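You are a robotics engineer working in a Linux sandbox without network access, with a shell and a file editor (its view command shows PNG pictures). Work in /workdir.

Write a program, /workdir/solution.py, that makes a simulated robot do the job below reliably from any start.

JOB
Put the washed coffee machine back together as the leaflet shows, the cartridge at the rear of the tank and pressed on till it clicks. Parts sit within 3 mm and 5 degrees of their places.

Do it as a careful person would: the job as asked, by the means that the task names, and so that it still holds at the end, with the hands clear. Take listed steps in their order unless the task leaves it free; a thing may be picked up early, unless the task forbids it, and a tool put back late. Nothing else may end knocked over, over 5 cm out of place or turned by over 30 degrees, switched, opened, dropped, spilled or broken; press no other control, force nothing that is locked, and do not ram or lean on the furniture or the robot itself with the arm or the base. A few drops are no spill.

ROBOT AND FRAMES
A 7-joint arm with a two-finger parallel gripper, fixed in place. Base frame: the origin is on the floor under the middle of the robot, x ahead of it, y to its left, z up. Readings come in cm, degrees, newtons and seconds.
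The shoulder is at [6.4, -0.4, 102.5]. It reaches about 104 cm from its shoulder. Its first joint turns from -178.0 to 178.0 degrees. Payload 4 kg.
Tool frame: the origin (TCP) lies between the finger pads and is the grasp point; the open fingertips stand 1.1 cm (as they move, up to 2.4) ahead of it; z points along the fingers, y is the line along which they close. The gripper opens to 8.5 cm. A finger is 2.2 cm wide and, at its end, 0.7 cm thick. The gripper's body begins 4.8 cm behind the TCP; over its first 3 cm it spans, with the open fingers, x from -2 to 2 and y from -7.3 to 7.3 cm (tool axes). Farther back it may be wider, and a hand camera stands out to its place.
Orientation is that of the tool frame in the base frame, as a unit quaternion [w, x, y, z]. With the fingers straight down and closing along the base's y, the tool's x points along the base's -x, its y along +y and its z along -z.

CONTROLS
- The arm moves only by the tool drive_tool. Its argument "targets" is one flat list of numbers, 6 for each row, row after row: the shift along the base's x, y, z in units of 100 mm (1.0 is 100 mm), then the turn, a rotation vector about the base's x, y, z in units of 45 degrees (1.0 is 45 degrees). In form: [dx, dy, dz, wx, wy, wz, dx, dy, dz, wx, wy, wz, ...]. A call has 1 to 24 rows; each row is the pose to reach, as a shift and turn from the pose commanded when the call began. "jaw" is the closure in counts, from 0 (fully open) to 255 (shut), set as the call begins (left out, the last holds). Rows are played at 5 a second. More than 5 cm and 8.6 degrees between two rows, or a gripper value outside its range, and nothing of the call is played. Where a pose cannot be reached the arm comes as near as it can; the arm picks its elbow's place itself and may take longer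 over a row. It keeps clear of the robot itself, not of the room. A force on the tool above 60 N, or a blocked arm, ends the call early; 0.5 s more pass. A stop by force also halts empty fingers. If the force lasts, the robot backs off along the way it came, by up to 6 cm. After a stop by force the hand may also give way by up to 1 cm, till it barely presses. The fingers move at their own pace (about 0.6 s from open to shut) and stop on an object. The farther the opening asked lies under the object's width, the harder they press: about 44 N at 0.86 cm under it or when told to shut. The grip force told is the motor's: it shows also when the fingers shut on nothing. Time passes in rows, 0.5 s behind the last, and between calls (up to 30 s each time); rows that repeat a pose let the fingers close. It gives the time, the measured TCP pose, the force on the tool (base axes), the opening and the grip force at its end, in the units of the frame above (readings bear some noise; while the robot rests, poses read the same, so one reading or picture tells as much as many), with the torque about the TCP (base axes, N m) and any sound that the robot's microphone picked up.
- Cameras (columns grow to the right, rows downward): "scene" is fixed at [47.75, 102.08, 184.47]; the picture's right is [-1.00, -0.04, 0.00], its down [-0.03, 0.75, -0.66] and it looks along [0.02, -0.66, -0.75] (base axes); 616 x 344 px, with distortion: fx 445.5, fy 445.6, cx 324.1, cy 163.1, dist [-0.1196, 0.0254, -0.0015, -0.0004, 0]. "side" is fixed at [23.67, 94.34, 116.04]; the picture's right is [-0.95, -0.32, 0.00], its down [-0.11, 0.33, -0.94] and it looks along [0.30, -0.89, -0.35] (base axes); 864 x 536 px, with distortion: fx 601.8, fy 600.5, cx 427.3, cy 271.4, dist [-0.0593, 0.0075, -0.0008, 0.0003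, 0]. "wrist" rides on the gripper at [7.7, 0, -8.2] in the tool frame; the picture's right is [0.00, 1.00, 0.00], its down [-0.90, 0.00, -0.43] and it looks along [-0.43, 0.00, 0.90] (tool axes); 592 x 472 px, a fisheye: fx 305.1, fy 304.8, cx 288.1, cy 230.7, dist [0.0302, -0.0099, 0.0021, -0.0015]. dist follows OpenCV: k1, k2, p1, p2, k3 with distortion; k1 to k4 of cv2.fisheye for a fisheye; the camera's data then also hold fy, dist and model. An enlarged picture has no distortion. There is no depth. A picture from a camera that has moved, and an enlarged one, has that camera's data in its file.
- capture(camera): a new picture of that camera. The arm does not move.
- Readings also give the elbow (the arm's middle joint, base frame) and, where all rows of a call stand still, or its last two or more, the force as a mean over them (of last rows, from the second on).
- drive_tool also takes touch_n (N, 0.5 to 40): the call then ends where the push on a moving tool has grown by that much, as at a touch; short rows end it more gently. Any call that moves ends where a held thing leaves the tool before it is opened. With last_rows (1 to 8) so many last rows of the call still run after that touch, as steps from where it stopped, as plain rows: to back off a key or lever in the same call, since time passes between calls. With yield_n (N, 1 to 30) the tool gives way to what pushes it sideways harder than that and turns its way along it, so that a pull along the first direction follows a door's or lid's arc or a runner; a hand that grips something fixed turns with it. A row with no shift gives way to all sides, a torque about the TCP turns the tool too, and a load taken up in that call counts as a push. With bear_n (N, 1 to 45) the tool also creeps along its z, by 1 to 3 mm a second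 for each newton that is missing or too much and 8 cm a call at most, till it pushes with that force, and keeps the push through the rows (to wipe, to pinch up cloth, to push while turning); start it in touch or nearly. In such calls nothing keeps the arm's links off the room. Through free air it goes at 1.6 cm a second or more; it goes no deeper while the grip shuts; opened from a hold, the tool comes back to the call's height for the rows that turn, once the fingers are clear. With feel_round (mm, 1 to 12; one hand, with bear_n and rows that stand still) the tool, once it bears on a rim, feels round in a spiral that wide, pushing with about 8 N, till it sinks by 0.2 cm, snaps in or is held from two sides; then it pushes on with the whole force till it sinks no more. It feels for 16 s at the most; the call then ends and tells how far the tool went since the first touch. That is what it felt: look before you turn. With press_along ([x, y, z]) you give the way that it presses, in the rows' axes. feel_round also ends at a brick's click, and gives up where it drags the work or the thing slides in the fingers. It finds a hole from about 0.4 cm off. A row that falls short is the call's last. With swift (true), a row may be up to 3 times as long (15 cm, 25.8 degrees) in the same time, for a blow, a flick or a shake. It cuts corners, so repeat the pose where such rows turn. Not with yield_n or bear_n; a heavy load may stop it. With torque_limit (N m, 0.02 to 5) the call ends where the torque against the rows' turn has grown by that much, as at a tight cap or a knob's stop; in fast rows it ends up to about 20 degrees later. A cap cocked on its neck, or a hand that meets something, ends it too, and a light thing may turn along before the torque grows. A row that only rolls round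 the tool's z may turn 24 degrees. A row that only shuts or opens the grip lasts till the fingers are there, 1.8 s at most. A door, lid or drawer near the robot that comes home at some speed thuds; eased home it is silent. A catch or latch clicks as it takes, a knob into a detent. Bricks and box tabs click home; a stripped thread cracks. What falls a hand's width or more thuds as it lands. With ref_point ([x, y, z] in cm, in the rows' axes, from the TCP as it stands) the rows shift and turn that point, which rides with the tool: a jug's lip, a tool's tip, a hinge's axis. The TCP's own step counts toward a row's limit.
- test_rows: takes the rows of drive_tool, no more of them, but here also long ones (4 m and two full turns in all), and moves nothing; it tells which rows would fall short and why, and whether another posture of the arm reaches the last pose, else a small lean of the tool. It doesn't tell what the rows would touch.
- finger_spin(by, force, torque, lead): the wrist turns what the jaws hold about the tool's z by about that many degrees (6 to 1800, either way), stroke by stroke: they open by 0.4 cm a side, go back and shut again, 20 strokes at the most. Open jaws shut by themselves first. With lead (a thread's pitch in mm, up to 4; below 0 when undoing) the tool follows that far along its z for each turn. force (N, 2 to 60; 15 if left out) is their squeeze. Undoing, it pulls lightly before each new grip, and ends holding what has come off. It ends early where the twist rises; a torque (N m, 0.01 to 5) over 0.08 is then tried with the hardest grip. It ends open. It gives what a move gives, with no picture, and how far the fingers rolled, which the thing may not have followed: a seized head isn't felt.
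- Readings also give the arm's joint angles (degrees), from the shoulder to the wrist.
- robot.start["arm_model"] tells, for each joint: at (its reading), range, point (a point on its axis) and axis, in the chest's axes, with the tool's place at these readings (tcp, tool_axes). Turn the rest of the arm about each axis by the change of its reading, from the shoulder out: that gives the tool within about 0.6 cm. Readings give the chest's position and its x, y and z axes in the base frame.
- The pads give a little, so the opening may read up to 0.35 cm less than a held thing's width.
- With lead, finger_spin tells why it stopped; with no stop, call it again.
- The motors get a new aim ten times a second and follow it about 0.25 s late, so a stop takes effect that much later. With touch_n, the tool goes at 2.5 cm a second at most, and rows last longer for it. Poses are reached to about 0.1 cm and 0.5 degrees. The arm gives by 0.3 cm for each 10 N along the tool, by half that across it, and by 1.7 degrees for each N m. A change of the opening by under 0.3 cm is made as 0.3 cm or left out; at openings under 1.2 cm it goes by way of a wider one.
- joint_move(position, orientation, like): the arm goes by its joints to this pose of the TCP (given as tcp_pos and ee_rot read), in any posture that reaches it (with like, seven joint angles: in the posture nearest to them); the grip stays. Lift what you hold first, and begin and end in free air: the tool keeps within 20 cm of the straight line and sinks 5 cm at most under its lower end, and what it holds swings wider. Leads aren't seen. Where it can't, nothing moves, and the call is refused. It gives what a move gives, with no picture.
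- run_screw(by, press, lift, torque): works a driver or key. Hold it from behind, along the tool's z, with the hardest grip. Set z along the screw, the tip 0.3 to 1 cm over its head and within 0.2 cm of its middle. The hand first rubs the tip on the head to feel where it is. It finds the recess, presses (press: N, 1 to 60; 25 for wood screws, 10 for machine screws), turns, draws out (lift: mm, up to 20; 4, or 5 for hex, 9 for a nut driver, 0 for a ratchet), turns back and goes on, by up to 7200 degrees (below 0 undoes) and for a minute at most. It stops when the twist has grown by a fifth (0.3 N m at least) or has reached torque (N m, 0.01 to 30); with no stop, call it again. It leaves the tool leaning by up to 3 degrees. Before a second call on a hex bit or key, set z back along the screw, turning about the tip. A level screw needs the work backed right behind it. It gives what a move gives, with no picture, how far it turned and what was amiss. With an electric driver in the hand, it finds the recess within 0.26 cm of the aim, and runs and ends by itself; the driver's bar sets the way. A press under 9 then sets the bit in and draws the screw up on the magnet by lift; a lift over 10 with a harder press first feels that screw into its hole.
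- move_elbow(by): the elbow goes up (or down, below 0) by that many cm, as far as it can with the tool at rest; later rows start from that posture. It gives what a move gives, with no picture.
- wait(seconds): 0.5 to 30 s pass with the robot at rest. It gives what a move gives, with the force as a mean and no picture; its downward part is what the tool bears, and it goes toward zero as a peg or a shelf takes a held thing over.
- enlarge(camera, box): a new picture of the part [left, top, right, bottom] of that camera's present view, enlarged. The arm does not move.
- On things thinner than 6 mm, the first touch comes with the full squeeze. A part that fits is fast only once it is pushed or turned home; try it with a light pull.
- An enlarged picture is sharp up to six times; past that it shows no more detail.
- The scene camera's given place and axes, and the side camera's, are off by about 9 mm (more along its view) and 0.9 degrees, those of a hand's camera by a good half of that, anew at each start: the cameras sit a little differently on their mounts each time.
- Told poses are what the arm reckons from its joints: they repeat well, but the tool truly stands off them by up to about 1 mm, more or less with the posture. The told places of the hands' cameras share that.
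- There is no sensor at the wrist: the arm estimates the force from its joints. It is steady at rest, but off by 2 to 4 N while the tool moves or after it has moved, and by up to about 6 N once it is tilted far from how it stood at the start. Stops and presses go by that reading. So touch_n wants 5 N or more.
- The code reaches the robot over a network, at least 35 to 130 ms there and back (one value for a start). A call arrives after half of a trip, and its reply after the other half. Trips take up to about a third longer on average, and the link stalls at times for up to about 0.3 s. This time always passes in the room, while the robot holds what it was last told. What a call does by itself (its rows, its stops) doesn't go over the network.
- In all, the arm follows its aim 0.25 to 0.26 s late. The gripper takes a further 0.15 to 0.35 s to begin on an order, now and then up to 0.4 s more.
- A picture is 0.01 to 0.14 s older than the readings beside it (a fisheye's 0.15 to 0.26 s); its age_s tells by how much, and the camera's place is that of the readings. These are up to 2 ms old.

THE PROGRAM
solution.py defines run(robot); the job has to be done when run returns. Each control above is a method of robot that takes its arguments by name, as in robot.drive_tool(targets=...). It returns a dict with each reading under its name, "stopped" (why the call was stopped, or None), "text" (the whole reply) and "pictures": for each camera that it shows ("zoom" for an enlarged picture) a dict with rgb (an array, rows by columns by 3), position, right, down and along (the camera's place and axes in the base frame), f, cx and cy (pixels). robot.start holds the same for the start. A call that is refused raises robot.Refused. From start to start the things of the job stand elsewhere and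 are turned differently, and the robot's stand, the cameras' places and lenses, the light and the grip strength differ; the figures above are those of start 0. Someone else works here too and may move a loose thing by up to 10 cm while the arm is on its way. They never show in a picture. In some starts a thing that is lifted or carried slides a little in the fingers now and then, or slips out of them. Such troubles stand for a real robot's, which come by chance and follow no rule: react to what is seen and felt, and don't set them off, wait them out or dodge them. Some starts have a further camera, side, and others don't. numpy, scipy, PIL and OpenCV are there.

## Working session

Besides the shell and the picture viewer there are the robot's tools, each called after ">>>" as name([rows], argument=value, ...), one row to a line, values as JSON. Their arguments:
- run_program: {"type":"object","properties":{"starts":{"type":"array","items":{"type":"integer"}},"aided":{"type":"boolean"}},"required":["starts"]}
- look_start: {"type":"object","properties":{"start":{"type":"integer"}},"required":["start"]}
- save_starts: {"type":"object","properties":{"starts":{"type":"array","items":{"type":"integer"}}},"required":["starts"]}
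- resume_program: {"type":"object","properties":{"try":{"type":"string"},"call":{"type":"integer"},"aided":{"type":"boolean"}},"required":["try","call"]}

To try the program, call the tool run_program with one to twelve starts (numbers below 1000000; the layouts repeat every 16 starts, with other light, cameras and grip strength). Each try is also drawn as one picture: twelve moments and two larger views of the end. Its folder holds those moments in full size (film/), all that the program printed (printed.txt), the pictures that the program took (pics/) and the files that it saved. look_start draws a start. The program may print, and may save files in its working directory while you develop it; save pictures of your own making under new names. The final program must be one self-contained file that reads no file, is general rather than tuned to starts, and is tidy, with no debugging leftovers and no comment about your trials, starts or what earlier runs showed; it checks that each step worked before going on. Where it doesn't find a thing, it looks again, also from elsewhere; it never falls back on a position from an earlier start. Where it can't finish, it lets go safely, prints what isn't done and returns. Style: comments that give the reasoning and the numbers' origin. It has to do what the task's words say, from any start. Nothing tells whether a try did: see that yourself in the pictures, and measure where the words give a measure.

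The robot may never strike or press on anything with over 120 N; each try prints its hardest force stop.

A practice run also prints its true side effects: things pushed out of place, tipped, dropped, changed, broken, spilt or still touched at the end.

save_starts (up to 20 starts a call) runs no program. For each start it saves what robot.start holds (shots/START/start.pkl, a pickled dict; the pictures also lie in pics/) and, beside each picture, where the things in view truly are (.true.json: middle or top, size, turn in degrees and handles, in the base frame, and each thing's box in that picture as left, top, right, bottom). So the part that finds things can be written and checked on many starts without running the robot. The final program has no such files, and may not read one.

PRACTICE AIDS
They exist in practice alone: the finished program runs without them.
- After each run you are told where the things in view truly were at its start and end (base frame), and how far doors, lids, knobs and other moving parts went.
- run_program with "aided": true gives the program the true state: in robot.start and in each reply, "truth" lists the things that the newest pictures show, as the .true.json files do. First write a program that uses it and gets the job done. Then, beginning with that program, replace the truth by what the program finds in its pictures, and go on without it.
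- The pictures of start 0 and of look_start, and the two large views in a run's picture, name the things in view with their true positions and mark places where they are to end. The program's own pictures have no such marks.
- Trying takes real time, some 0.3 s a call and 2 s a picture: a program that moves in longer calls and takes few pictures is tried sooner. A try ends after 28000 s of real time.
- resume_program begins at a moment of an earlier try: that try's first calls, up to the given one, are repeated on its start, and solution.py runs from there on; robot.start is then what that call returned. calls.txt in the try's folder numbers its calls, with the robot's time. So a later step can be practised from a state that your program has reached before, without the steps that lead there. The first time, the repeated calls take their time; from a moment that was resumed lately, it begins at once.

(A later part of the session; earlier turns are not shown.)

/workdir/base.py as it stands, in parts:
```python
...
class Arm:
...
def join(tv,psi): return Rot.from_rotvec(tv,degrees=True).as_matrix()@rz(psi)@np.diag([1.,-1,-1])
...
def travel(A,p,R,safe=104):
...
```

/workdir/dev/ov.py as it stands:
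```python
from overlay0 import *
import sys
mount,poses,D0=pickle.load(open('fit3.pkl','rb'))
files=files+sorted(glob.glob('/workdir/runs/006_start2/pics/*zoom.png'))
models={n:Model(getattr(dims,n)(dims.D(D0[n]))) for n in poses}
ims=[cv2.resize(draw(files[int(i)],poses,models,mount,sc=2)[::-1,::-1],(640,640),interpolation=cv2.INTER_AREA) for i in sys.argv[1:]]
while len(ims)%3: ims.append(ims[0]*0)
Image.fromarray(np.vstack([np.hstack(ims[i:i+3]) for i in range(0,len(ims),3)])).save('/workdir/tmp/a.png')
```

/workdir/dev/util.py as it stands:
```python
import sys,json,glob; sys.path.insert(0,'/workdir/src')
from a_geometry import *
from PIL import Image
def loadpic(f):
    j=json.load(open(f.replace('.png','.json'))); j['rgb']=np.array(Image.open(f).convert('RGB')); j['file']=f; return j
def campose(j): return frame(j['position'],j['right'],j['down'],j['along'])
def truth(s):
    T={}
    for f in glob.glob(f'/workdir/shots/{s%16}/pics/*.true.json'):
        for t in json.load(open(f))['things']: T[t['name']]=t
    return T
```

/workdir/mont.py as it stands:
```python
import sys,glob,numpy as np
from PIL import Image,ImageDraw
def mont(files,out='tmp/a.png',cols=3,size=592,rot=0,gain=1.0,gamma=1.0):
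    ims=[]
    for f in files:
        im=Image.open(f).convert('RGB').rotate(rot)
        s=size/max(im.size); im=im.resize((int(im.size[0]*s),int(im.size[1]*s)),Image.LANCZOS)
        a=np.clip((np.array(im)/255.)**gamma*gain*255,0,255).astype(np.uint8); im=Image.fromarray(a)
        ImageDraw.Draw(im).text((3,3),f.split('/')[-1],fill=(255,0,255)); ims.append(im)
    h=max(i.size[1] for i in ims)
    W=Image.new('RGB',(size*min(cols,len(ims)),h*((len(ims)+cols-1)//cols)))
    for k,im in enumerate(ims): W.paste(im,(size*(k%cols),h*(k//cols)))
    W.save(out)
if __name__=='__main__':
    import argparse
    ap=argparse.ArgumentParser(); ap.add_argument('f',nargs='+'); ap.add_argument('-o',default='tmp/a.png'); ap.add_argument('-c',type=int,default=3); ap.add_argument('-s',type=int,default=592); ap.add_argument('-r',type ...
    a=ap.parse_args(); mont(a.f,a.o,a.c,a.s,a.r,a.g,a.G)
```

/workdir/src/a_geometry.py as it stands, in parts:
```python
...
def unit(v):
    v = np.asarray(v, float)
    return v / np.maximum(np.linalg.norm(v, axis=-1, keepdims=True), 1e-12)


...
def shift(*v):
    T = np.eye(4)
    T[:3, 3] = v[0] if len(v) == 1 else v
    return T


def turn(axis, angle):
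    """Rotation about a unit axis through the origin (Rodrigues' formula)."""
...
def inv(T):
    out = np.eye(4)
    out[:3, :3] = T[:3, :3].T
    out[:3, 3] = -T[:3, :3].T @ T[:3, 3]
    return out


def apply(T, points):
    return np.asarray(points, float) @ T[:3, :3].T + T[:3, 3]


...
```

View /workdir/tmp/a.png

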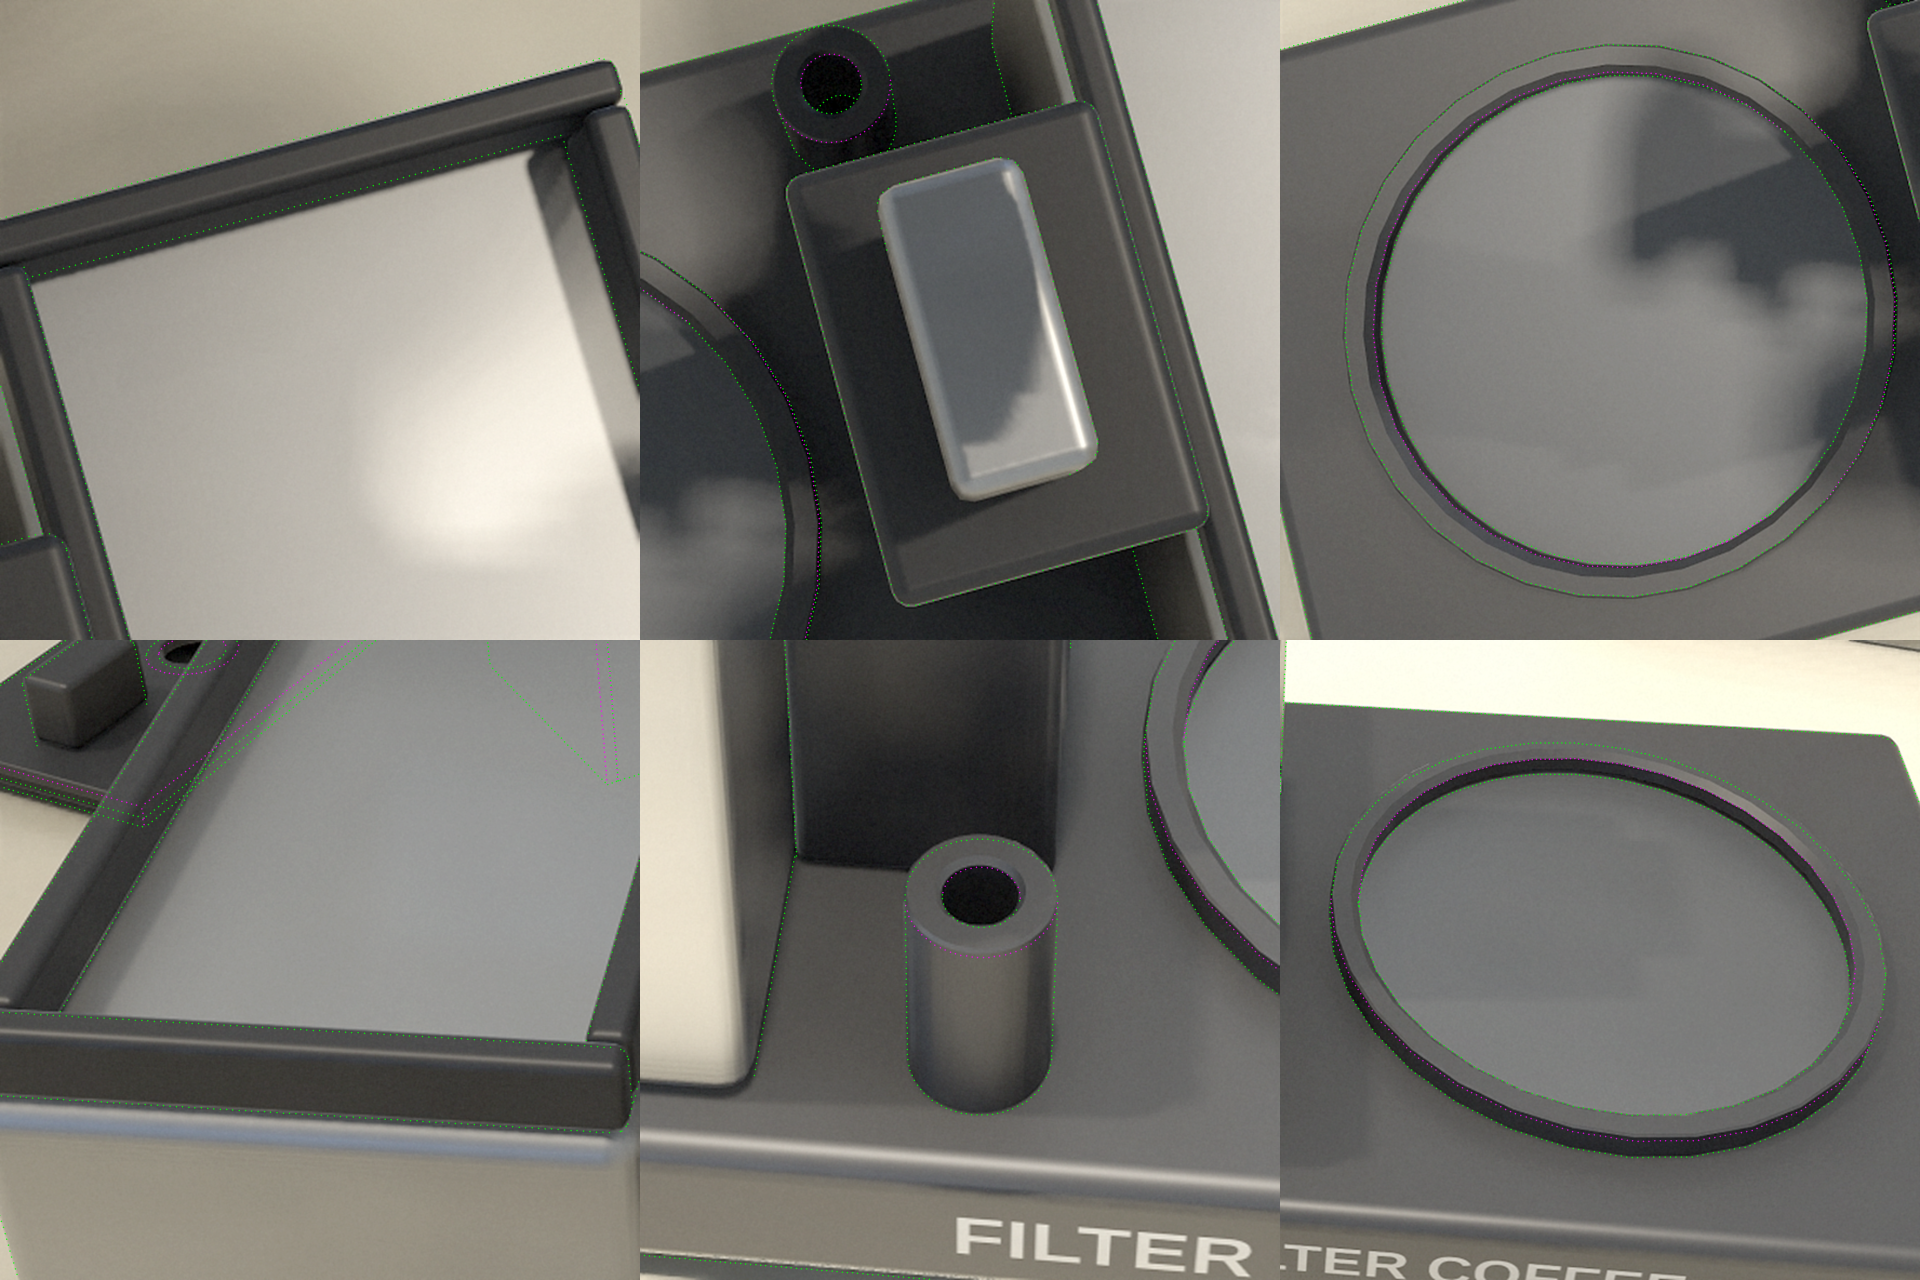

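```bash
cd /workdir
cat > explore5.py <<'E'
def run(robot):
    A=Arm(robot)
    s=robot.start['pictures']['side']
    def shot(P,r):
        d=np.array(P)-s['position']; z=d@s['along']; u=s['cx']+s['f']*(d@s['right'])/z; v=s['cy']+s['f']*(d@s['down'])/z; h=s['f']*r/z
        robot.enlarge(camera='side',box=[int(u-h),int(max(0,v-h)),int(u+h),int(v+h)])
    p=np.array([42,25,97.]); d=p-s['position']; a=np.degrees(np.arctan2(d[1],d[0]))
    for psi,j in ((a,0),(a,128),(a,255),(a+90,255),(a+180,0)):
        travel(A,p,join(np.zeros(3),psi),safe=97)
        r=robot.drive_tool(targets=[0]*30,jaw=j); print(j,r['gripper_width'],r['grip_force'],r['tcp_pos'],r['ee_rot'])
        shot(p+[0,0,9],14)
        robot.capture(camera='wrist')
    for j in (0,30,60,90,120,150,180,200,215,225,235,245,255,225,215,200,150):
        r=robot.drive_tool(targets=[0]*6,jaw=j); w=r['gripper_width'];t=r['time_s']; r=robot.wait(seconds=0.5); print(j,t,w,r['gripper_width'],r['grip_force'])
    print(robot.test_rows(targets=[3,0,0,0,0,0,6,0,0,0,0,0]))
    print(robot.test_rows(targets=[0,0,0,0,0,2,0,0,0,0,0,4])['text'])
    print(robot.drive_tool(targets=[0,0,0.1,0,0,0,0,0,0.1,0,0,0,0,0,0.1,0,0,0],touch_n=6))
E
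cat base.py explore5.py > solution.py
```

```text
(no output)
```

>>> run_program(starts=[0])

```text
start 0: the program crashed; ended at 13 s after 9 calls; force stops 0; side effects: none; picture: runs/007_start0/film.png
truly, at the start (base frame, cm): coffee machine middle [64.1, 0.5, 82.5], turned -98.0 degrees; water tank middle [76.9, 21.0, 79.0], turned -115.0 degrees; riser pipe middle [48.5, 34.5, 80.2], turned -90.0 degrees; tank lid middle [66.4, 38.0, 75.2], turned -22.0 degrees; coffee jug middle [72.1, -21.6, 78.0], turned -87.0 degrees; jug lid middle [70.1, -44.0, 75.1], turned -160.0 degrees; mixing tube middle [48.5, 27.5, 78.6], turned -90.0 degrees; basket bracket middle [44.3, -12.1, 75.4], turned 141.0 degrees; filter basket middle [46.5, -34.7, 77.0], turned 117.0 degrees; mesh filter middle [60.3, -22.6, 76.3], turned 79.0 degrees; basket lid middle [59.0, -33.5, 75.8], turned -90.0 degrees; outlet arm middle [48.2, 7.6, 75.2], turned 88.0 degrees; coffee scoop middle [53.7, 46.4, 74.9], turned -43.0 degrees; filter cartridge middle [57.3, 23.6, 75.3], turned 75.0 degrees; drying block middle [48.5, 27.5, 75.6], turned -90.0 degrees
truly, at the end (base frame, cm): coffee machine middle [64.1, 0.5, 82.5], turned -98.0 degrees; water tank middle [76.9, 21.0, 79.0], turned -115.0 degrees; riser pipe middle [48.5, 34.5, 80.2], turned -90.0 degrees; tank lid middle [66.4, 38.0, 75.2], turned -22.0 degrees; coffee jug middle [72.1, -21.6, 78.0], turned -87.0 degrees; jug lid middle [70.1, -44.0, 75.1], turned -160.0 degrees; mixing tube middle [48.5, 27.5, 78.6], turned -90.0 degrees; basket bracket middle [44.3, -12.1, 75.4], turned 141.0 degrees; filter basket middle [46.5, -34.7, 77.0], turned 117.0 degrees; mesh filter middle [60.3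, -22.6, 76.3], turned 79.0 degrees; basket lid middle [59.0, -33.5, 75.8], turned -90.0 degrees; outlet arm middle [48.2, 7.6, 75.2], turned 88.0 degrees; coffee scoop middle [53.7, 46.4, 74.9], turned -43.0 degrees; filter cartridge middle [57.3, 23.6, 75.3], turned 75.0 degrees; drying block middle [48.5, 27.5, 75.6], turned -90.0 degrees
0 8.51 0.1 [41.99, 24.98, 96.93] [0.0, 0.794, -0.608, -0.001]
128 4.28 0.0 [41.99, 24.98, 96.93] [0.0, 0.794, -0.608, -0.001]
Traceback (most recent call last):
  File "solution.py", line 105, in run
    travel(A,p,join(np.zeros(3),psi),safe=97)
    ~~~~~~^^^^^^^^^^^^^^^^^^^^^^^^^^^^^^^^^^^
  File "solution.py", line 84, in travel
    poses+= [poses[-1]]*2
             ~~~~~^^^^
IndexError: list index out of range
```

```bash
cd /workdir; head -22 runs/007*/printed.txt; F=(runs/007*/pics/*zoom.png); W=(runs/007*/pics/*wrist.png); python3 mont.py ${F[@]} ${W[@]:1:3} -G 0.6 -c 4 -s 480
```

```text
0 8.51 0.1 [41.99, 24.98, 96.93] [0.0, 0.794, -0.608, -0.001]
128 4.28 0.0 [41.99, 24.98, 96.93] [0.0, 0.794, -0.608, -0.001]
Traceback (most recent call last):
  File "solution.py", line 105, in run
    travel(A,p,join(np.zeros(3),psi),safe=97)
    ~~~~~~^^^^^^^^^^^^^^^^^^^^^^^^^^^^^^^^^^^
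  File "solution.py", line 84, in travel
    poses+= [poses[-1]]*2
             ~~~~~^^^^
IndexError: list index out of range
```

View /workdir/tmp/a.png

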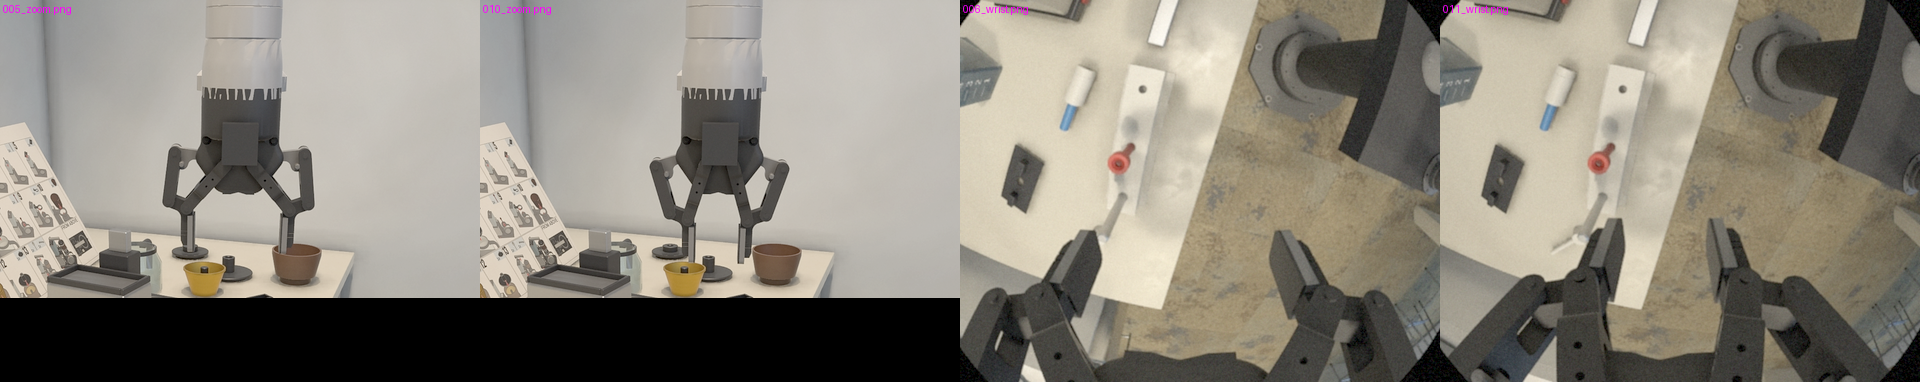

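```bash
cd /workdir; sed -i 's/    poses+= \[poses\[-1\]\]\*2/    poses+= [(p,R)]*2/' base.py; sed -i 's/((a,0),(a,128),(a,255),(a+90,255),(a+180,0))/((a,255),(a+90,255),(a+180,0))/' explore5.py; cat base.py explore5.py > solution.py
```

```text
(no output)
```

>>> run_program(starts=[0])

```text
start 0: the program ran to its end; ended at 62 s after 50 calls; force stops 0; side effects: none; picture: runs/008_start0/film.png
truly, at the start (base frame, cm): coffee machine middle [64.1, 0.5, 82.5], turned -98.0 degrees; water tank middle [76.9, 21.0, 79.0], turned -115.0 degrees; riser pipe middle [48.5, 34.5, 80.2], turned -90.0 degrees; tank lid middle [66.4, 38.0, 75.2], turned -22.0 degrees; coffee jug middle [72.1, -21.6, 78.0], turned -87.0 degrees; jug lid middle [70.1, -44.0, 75.1], turned -160.0 degrees; mixing tube middle [48.5, 27.5, 78.6], turned -90.0 degrees; basket bracket middle [44.3, -12.1, 75.4], turned 141.0 degrees; filter basket middle [46.5, -34.7, 77.0], turned 117.0 degrees; mesh filter middle [60.3, -22.6, 76.3], turned 79.0 degrees; basket lid middle [59.0, -33.5, 75.8], turned -90.0 degrees; outlet arm middle [48.2, 7.6, 75.2], turned 88.0 degrees; coffee scoop middle [53.7, 46.4, 74.9], turned -43.0 degrees; filter cartridge middle [57.3, 23.6, 75.3], turned 75.0 degrees; drying block middle [48.5, 27.5, 75.6], turned -90.0 degrees
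truly, at the end (base frame, cm): coffee machine middle [64.1, 0.5, 82.5], turned -98.0 degrees; water tank middle [76.9, 21.0, 79.0], turned -115.0 degrees; riser pipe middle [48.5, 34.5, 80.2], turned -90.0 degrees; tank lid middle [66.4, 38.0, 75.2], turned -22.0 degrees; coffee jug middle [72.1, -21.6, 78.0], turned -87.0 degrees; jug lid middle [70.1, -44.0, 75.1], turned -160.0 degrees; mixing tube middle [48.5, 27.5, 78.6], turned -90.0 degrees; basket bracket middle [44.3, -12.1, 75.4], turned 141.0 degrees; filter basket middle [46.5, -34.7, 77.0], turned 117.0 degrees; mesh filter middle [60.3, -22.6, 76.3], turned 79.0 degrees; basket lid middle [59.0, -33.5, 75.8], turned -90.0 degrees; outlet arm middle [48.2, 7.6, 75.2], turned 88.0 degrees; coffee scoop middle [53.7, 46.4, 74.9], turned -43.0 degrees; filter cartridge middle [57.3, 23.6, 75.3], turned 75.0 degrees; drying block middle [48.5, 27.5, 75.6], turned -90.0 degrees
255 0.0 35.7 [41.99, 24.98, 96.93] [0.0, 0.793, -0.609, -0.001]
255 0.0 35.2 [42.02, 24.99, 96.94] [0.002, 0.992, 0.127, -0.002]
0 8.47 0.0 [41.99, 24.95, 96.96] [0.001, 0.61, 0.792, 0.0]
0 22.5 8.47 8.47 0.1
30 25.0 7.49 7.49 0.0
60 27.3 6.48 6.48 0.1
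90 29.6 5.47 5.47 0.1
120 31.9 4.48 4.48 0.0
150 33.9 3.48 3.48 0.1
180 36.2 2.49 2.49 0.0
200 38.3 1.88 1.88 0.1
215 40.6 1.27 1.27 0.1
225 43.0 0.97 0.97 0.1
235 45.4 0.65 0.65 0.0
245 48.0 0.84 0.36 0.0
255 50.4 0.0 0.0 35.1
225 52.6 1.01 1.01 0.1
215 55.0 1.27 1.27 0.1
200 57.3 1.81 1.81 0.1
150 59.4 3.48 3.48 0.0
{'stopped': None, 'text': 'would fall short: row 1, 2 (row 1: joint 4 at its end (1 is at the shoulder); short by 1.6 cm and 0.0 degrees; no clear posture reaches the last pose from here)', 'would fall short': 'row 1, 2 (row 1: joint 4 at its end (1 is at the shoulder); short by 1.6 cm and 0.0 degrees; no clear posture reaches the last pose from here)', 'pictures': {}}
would fall short: row 2 (row 2: joint 6, 7 at its end (1 is at the shoulder); short by 0.2 cm and 10.0 degrees; another posture of the arm reaches the last pose)
{'stopped': None, 'text': "time_s: 62.1\ntcp_pos: [42.01, 24.98, 98.0]\nee_rot: [0.001, 0.61, 0.792, 0.0]\ncontact_force: [0.8, -0.1, -0.9]\nmean force: [0.87, -0.04, -0.83]\nwrist_torque: [0.07, 0.16, 0.01]\ngripper_width: 3.48\ngrip_force: 0.1\njoint angles: [38.7, 20.9, 5.6, 93.3, -2.1, 65.9, 72.2]\nelbow: [18.08, 9.02, 141.8]\njoints allow a turn about the tool's z of: [310.0, -160.0]\nchest position: [-0.01, 0.0, 102.48]\nchest axes: [[1.0, 0.0, 0.0], [0.0, 1.0, 0.0], [0.0, 0.0, 1.0]]", 'time_s': 62.1, 'tcp_pos': [42.01, 24.98, 98.0], 'ee_rot': [0.001, 0.61, 0.792, 0.0], 'contact_force': [0.8, -0.1, -0.9], 'mean force': [0.87, -0.04, -0.83], 'wrist_torque': [0.07, 0.16, 0.01], 'gripper_width': 3.48, 'grip_force': 0.1, 'joint angles': [38.7, 20.9, 5.6, 93.3, -2.1, 65.9, 72.2], 'elbow': [18.08, 9.02, 141.8], "joints allow a turn about the tool's z of": [310.0, -160.0], 'chest position': [-0.01, 0.0, 102.48], 'chest axes': [[1.0, 0.0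, 0.0], [0.0, 1.0, 0.0], [0.0, 0.0, 1.0]], 'pictures': {}}
```

```bash
cd /workdir; cat > dev/grip_rect.py <<'E'
from util import *
import sys
fs=sorted(glob.glob('/workdir/runs/008*/pics/*zoom.png'))
out=[]
for f in fs:
    j=loadpic(f); C=campose(j); p=np.array([42,25,96.95]); d=unit((p-C[:3,3])*[1,1,0]); r=np.array([d[1],-d[0],0])
    u,v=np.meshgrid(np.arange(-13,13,.04),np.arange(24,-4,-.04))
    P=apply(inv(C),p+u[...,None]*r+v[...,None]*Z); uv=(P[...,:2]/P[...,2:]*j['f']+[j['cx'],j['cy']]).astype(np.float32)
    im=cv2.remap(((j['rgb']/255.)**.6*255).astype(np.uint8),uv[...,0],uv[...,1],cv2.INTER_CUBIC)
    for a in range(-12,13,2): cv2.line(im,(int((a+13)*25),0),(int((a+13)*25),700),(0,200,0) if a else (255,0,0),1); cv2.putText(im,str(a),(int((a+13)*25),12),0,.4,(0,0,255))
    for a in range(-2,24,2): cv2.line(im,(0,int((24-a)*25)),(650,int((24-a)*25)),(0,200,0) if a else (255,0,0),1); cv2.putText(im,str(a),(0,int((24-a)*25)),0,.4,(0,0,255))
    out.append(im)
Image.fromarray(np.hstack(out)).save('/workdir/tmp/a.png')
E
cd dev; python3 grip_rect.py
```

```text
(no output)
```

View /workdir/tmp/a.png

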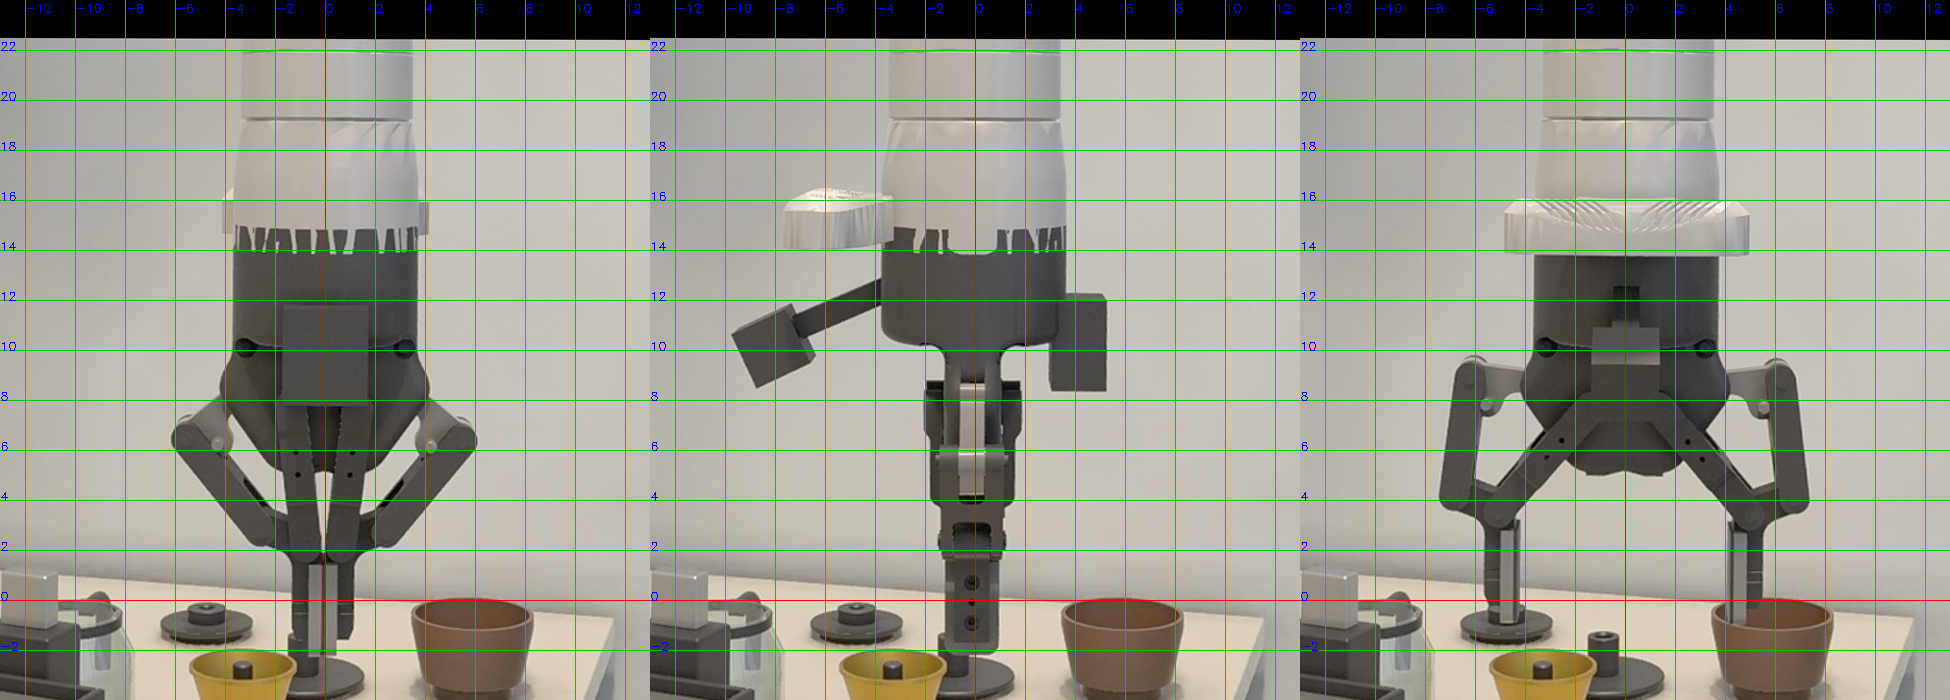

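```bash
cd /workdir
cd dev; cat > room.py <<'E'
from util import *
import pickle
out=[]
for s in (0,1,2,3,7,11,12,15):
    j=pickle.load(open(f'/workdir/shots/{s}/start.pkl','rb'))['pictures']['scene']; C=campose(j)
    y,x=np.meshgrid(np.arange(130,-90,-.46),np.arange(150,-30,-.46))
    P=apply(inv(C),np.stack([x,y,0*x+74],-1)); a=P[...,:2]/np.maximum(P[...,2:],1); r2=np.minimum((a**2).sum(-1,keepdims=True),2); k=j['dist']
    uv=(a*(1+k[0]*r2+k[1]*r2**2)*j['f']+[j['cx'],j['cy']]).astype(np.float32)
    im=cv2.remap(j['rgb'],uv[...,0],uv[...,1],cv2.INTER_LINEAR)
    for v in range(-80,130,20): cv2.line(im,(int((130-v)/.46),0),(int((130-v)/.46),999),(0,120,0) if v else (255,0,0),1); cv2.putText(im,str(v),(int((130-v)/.46),12),0,.35,(255,255,0))
    for v in range(-20,150,20): cv2.line(im,(0,int((150-v)/.46)),(999,int((150-v)/.46)),(0,120,0) if v else (255,0,0),1); cv2.putText(im,str(v),(0,int((150-v)/.46)),0,.35,(255,255,0))
    cv2.putText(im,str(s),(400,380),0,1,(255,255,255)); out.append(im)
Image.fromarray(np.vstack([np.hstack(out[:4]),np.hstack(out[4:])])).save('/workdir/tmp/a.png')
E
python3 room.py; cd ..; grep -l leaflet shots/*/pics/*.true.json | head -20; python3 - <<'E'
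import json,glob
for s in range(16):
    for f in glob.glob(f'/workdir/shots/{s}/pics/*.true.json'):
        for t in json.load(open(f))['things']:
            if t['name'] not in ('coffee machine','water tank','riser pipe','tank lid','coffee jug','jug lid','mixing tube','basket bracket','filter basket','mesh filter','basket lid','outlet arm','coffee scoop','filter cartridge','drying block'): print(s,t)
E
```

```text
shots/2/pics/000_scene.true.json
shots/2/pics/000_side.true.json
shots/2/pics/000_wrist.true.json
2 {'name': 'leaflet', 'centre': [82.5, -21.2, 87.3], 'size': [42.0, 19.3, 26.5], 'yaw': -86.0, 'tilt': 0, 'foot_top_z': [74.0, 100.5], 'box': [49, 271, 369, 482]}
2 {'name': 'leaflet', 'centre': [82.5, -21.2, 87.3], 'size': [42.0, 19.3, 26.5], 'yaw': -86.0, 'tilt': 0, 'foot_top_z': [74.0, 100.5], 'box': [372, 175, 475, 275]}
2 {'name': 'leaflet', 'centre': [82.5, -21.2, 87.3], 'size': [42.0, 19.3, 26.5], 'yaw': -86.0, 'tilt': 0, 'foot_top_z': [74.0, 100.5], 'box': [268, 9, 378, 127]}
```

View /workdir/tmp/a.png

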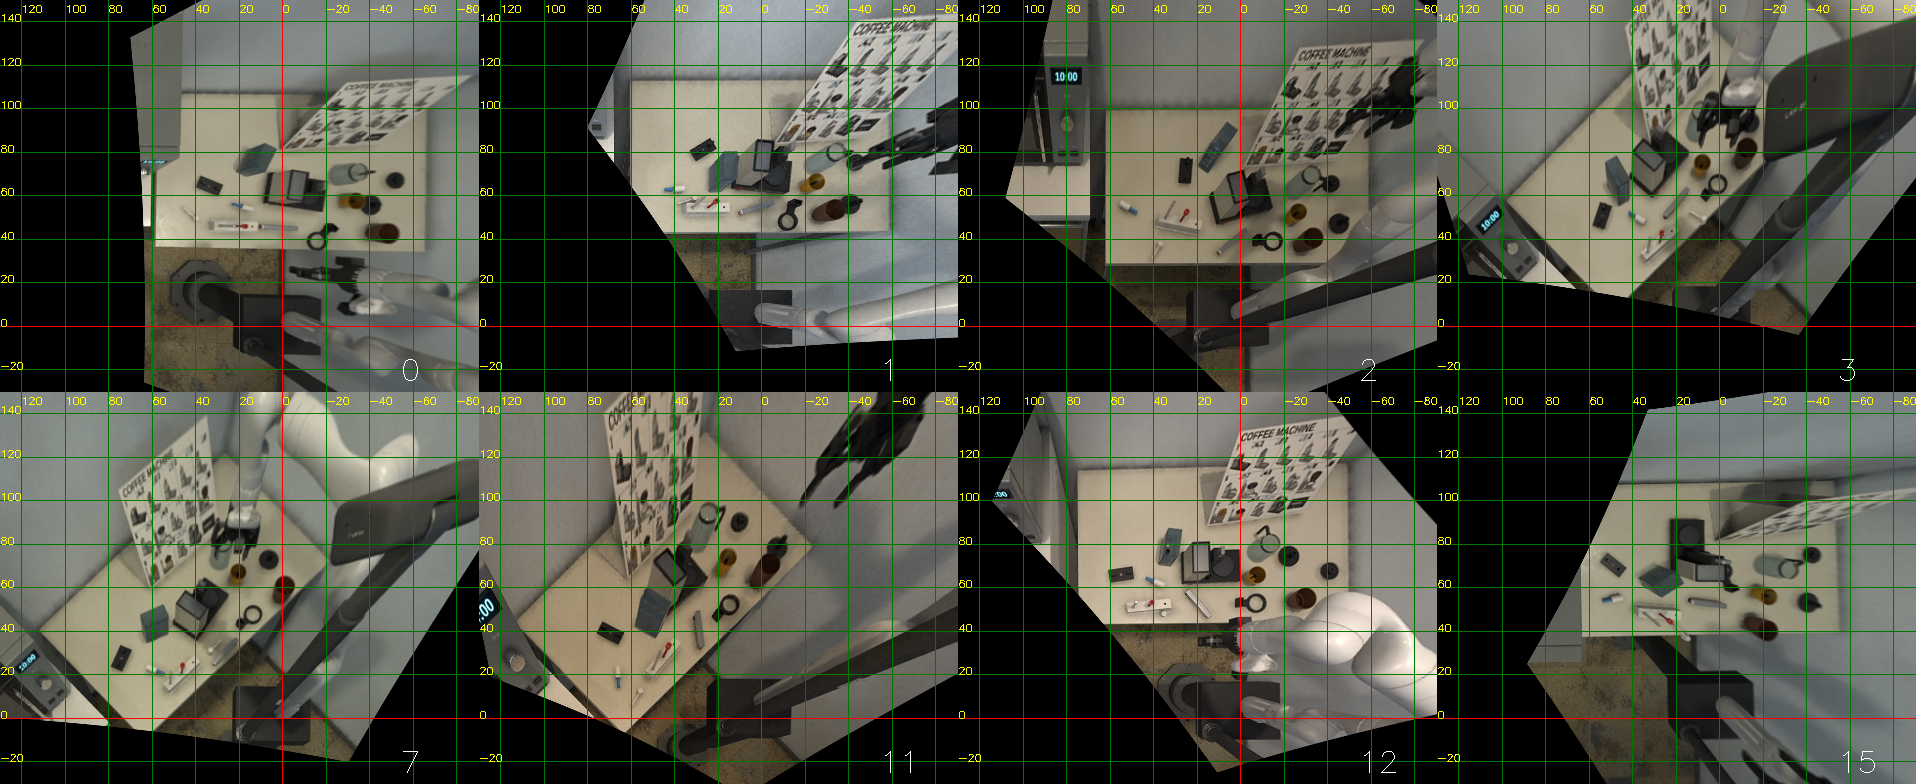

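```bash
cd /workdir
cd dev; cat > leaf.py <<'E'
from util import *
import pickle
mount=pickle.load(open('fit3.pkl','rb'))[0]
j=loadpic('/workdir/runs/002_start2/pics/003_zoom.png'); C=campose(j)@mount
T=shift(82.6,-21.3,74)@turn(Z,-86)@shift(0,-9.65,0.1)@turn(X,54)
u,v=np.meshgrid(np.arange(-24,24,.05),np.arange(36,-3,-.05))
P=apply(inv(C)@T,np.stack([u,v,0*u],-1)); uv=(P[...,:2]/P[...,2:]*j['f']+[j['cx'],j['cy']]).astype(np.float32)
im=cv2.remap(j['rgb'],uv[...,0],uv[...,1],cv2.INTER_CUBIC)
for a in range(-22,23,2): cv2.line(im,(int((a+24)*20),0),(int((a+24)*20),30),(0,200,0),1); cv2.putText(im,str(a),(int((a+24)*20),42),0,.4,(0,255,255))
for a in range(-2,36,2): cv2.line(im,(0,int((36-a)*20)),(30,int((36-a)*20)),(0,200,0),1); cv2.putText(im,str(a),(30,int((36-a)*20)),0,.4,(0,255,255))
Image.fromarray(im).save('/workdir/tmp/a.png')
E
python3 leaf.py; python3 ov.py 8 16 25 28 29 30 37 48 50 ; cp ../tmp/a.png ../tmp/b.png; python3 leaf.py; python3 -c "
from PIL import Image
Image.open('/workdir/tmp/b.png').resize((1500,1500),Image.LANCZOS).save('/workdir/tmp/b.png')"
```

```text
(no output)
```

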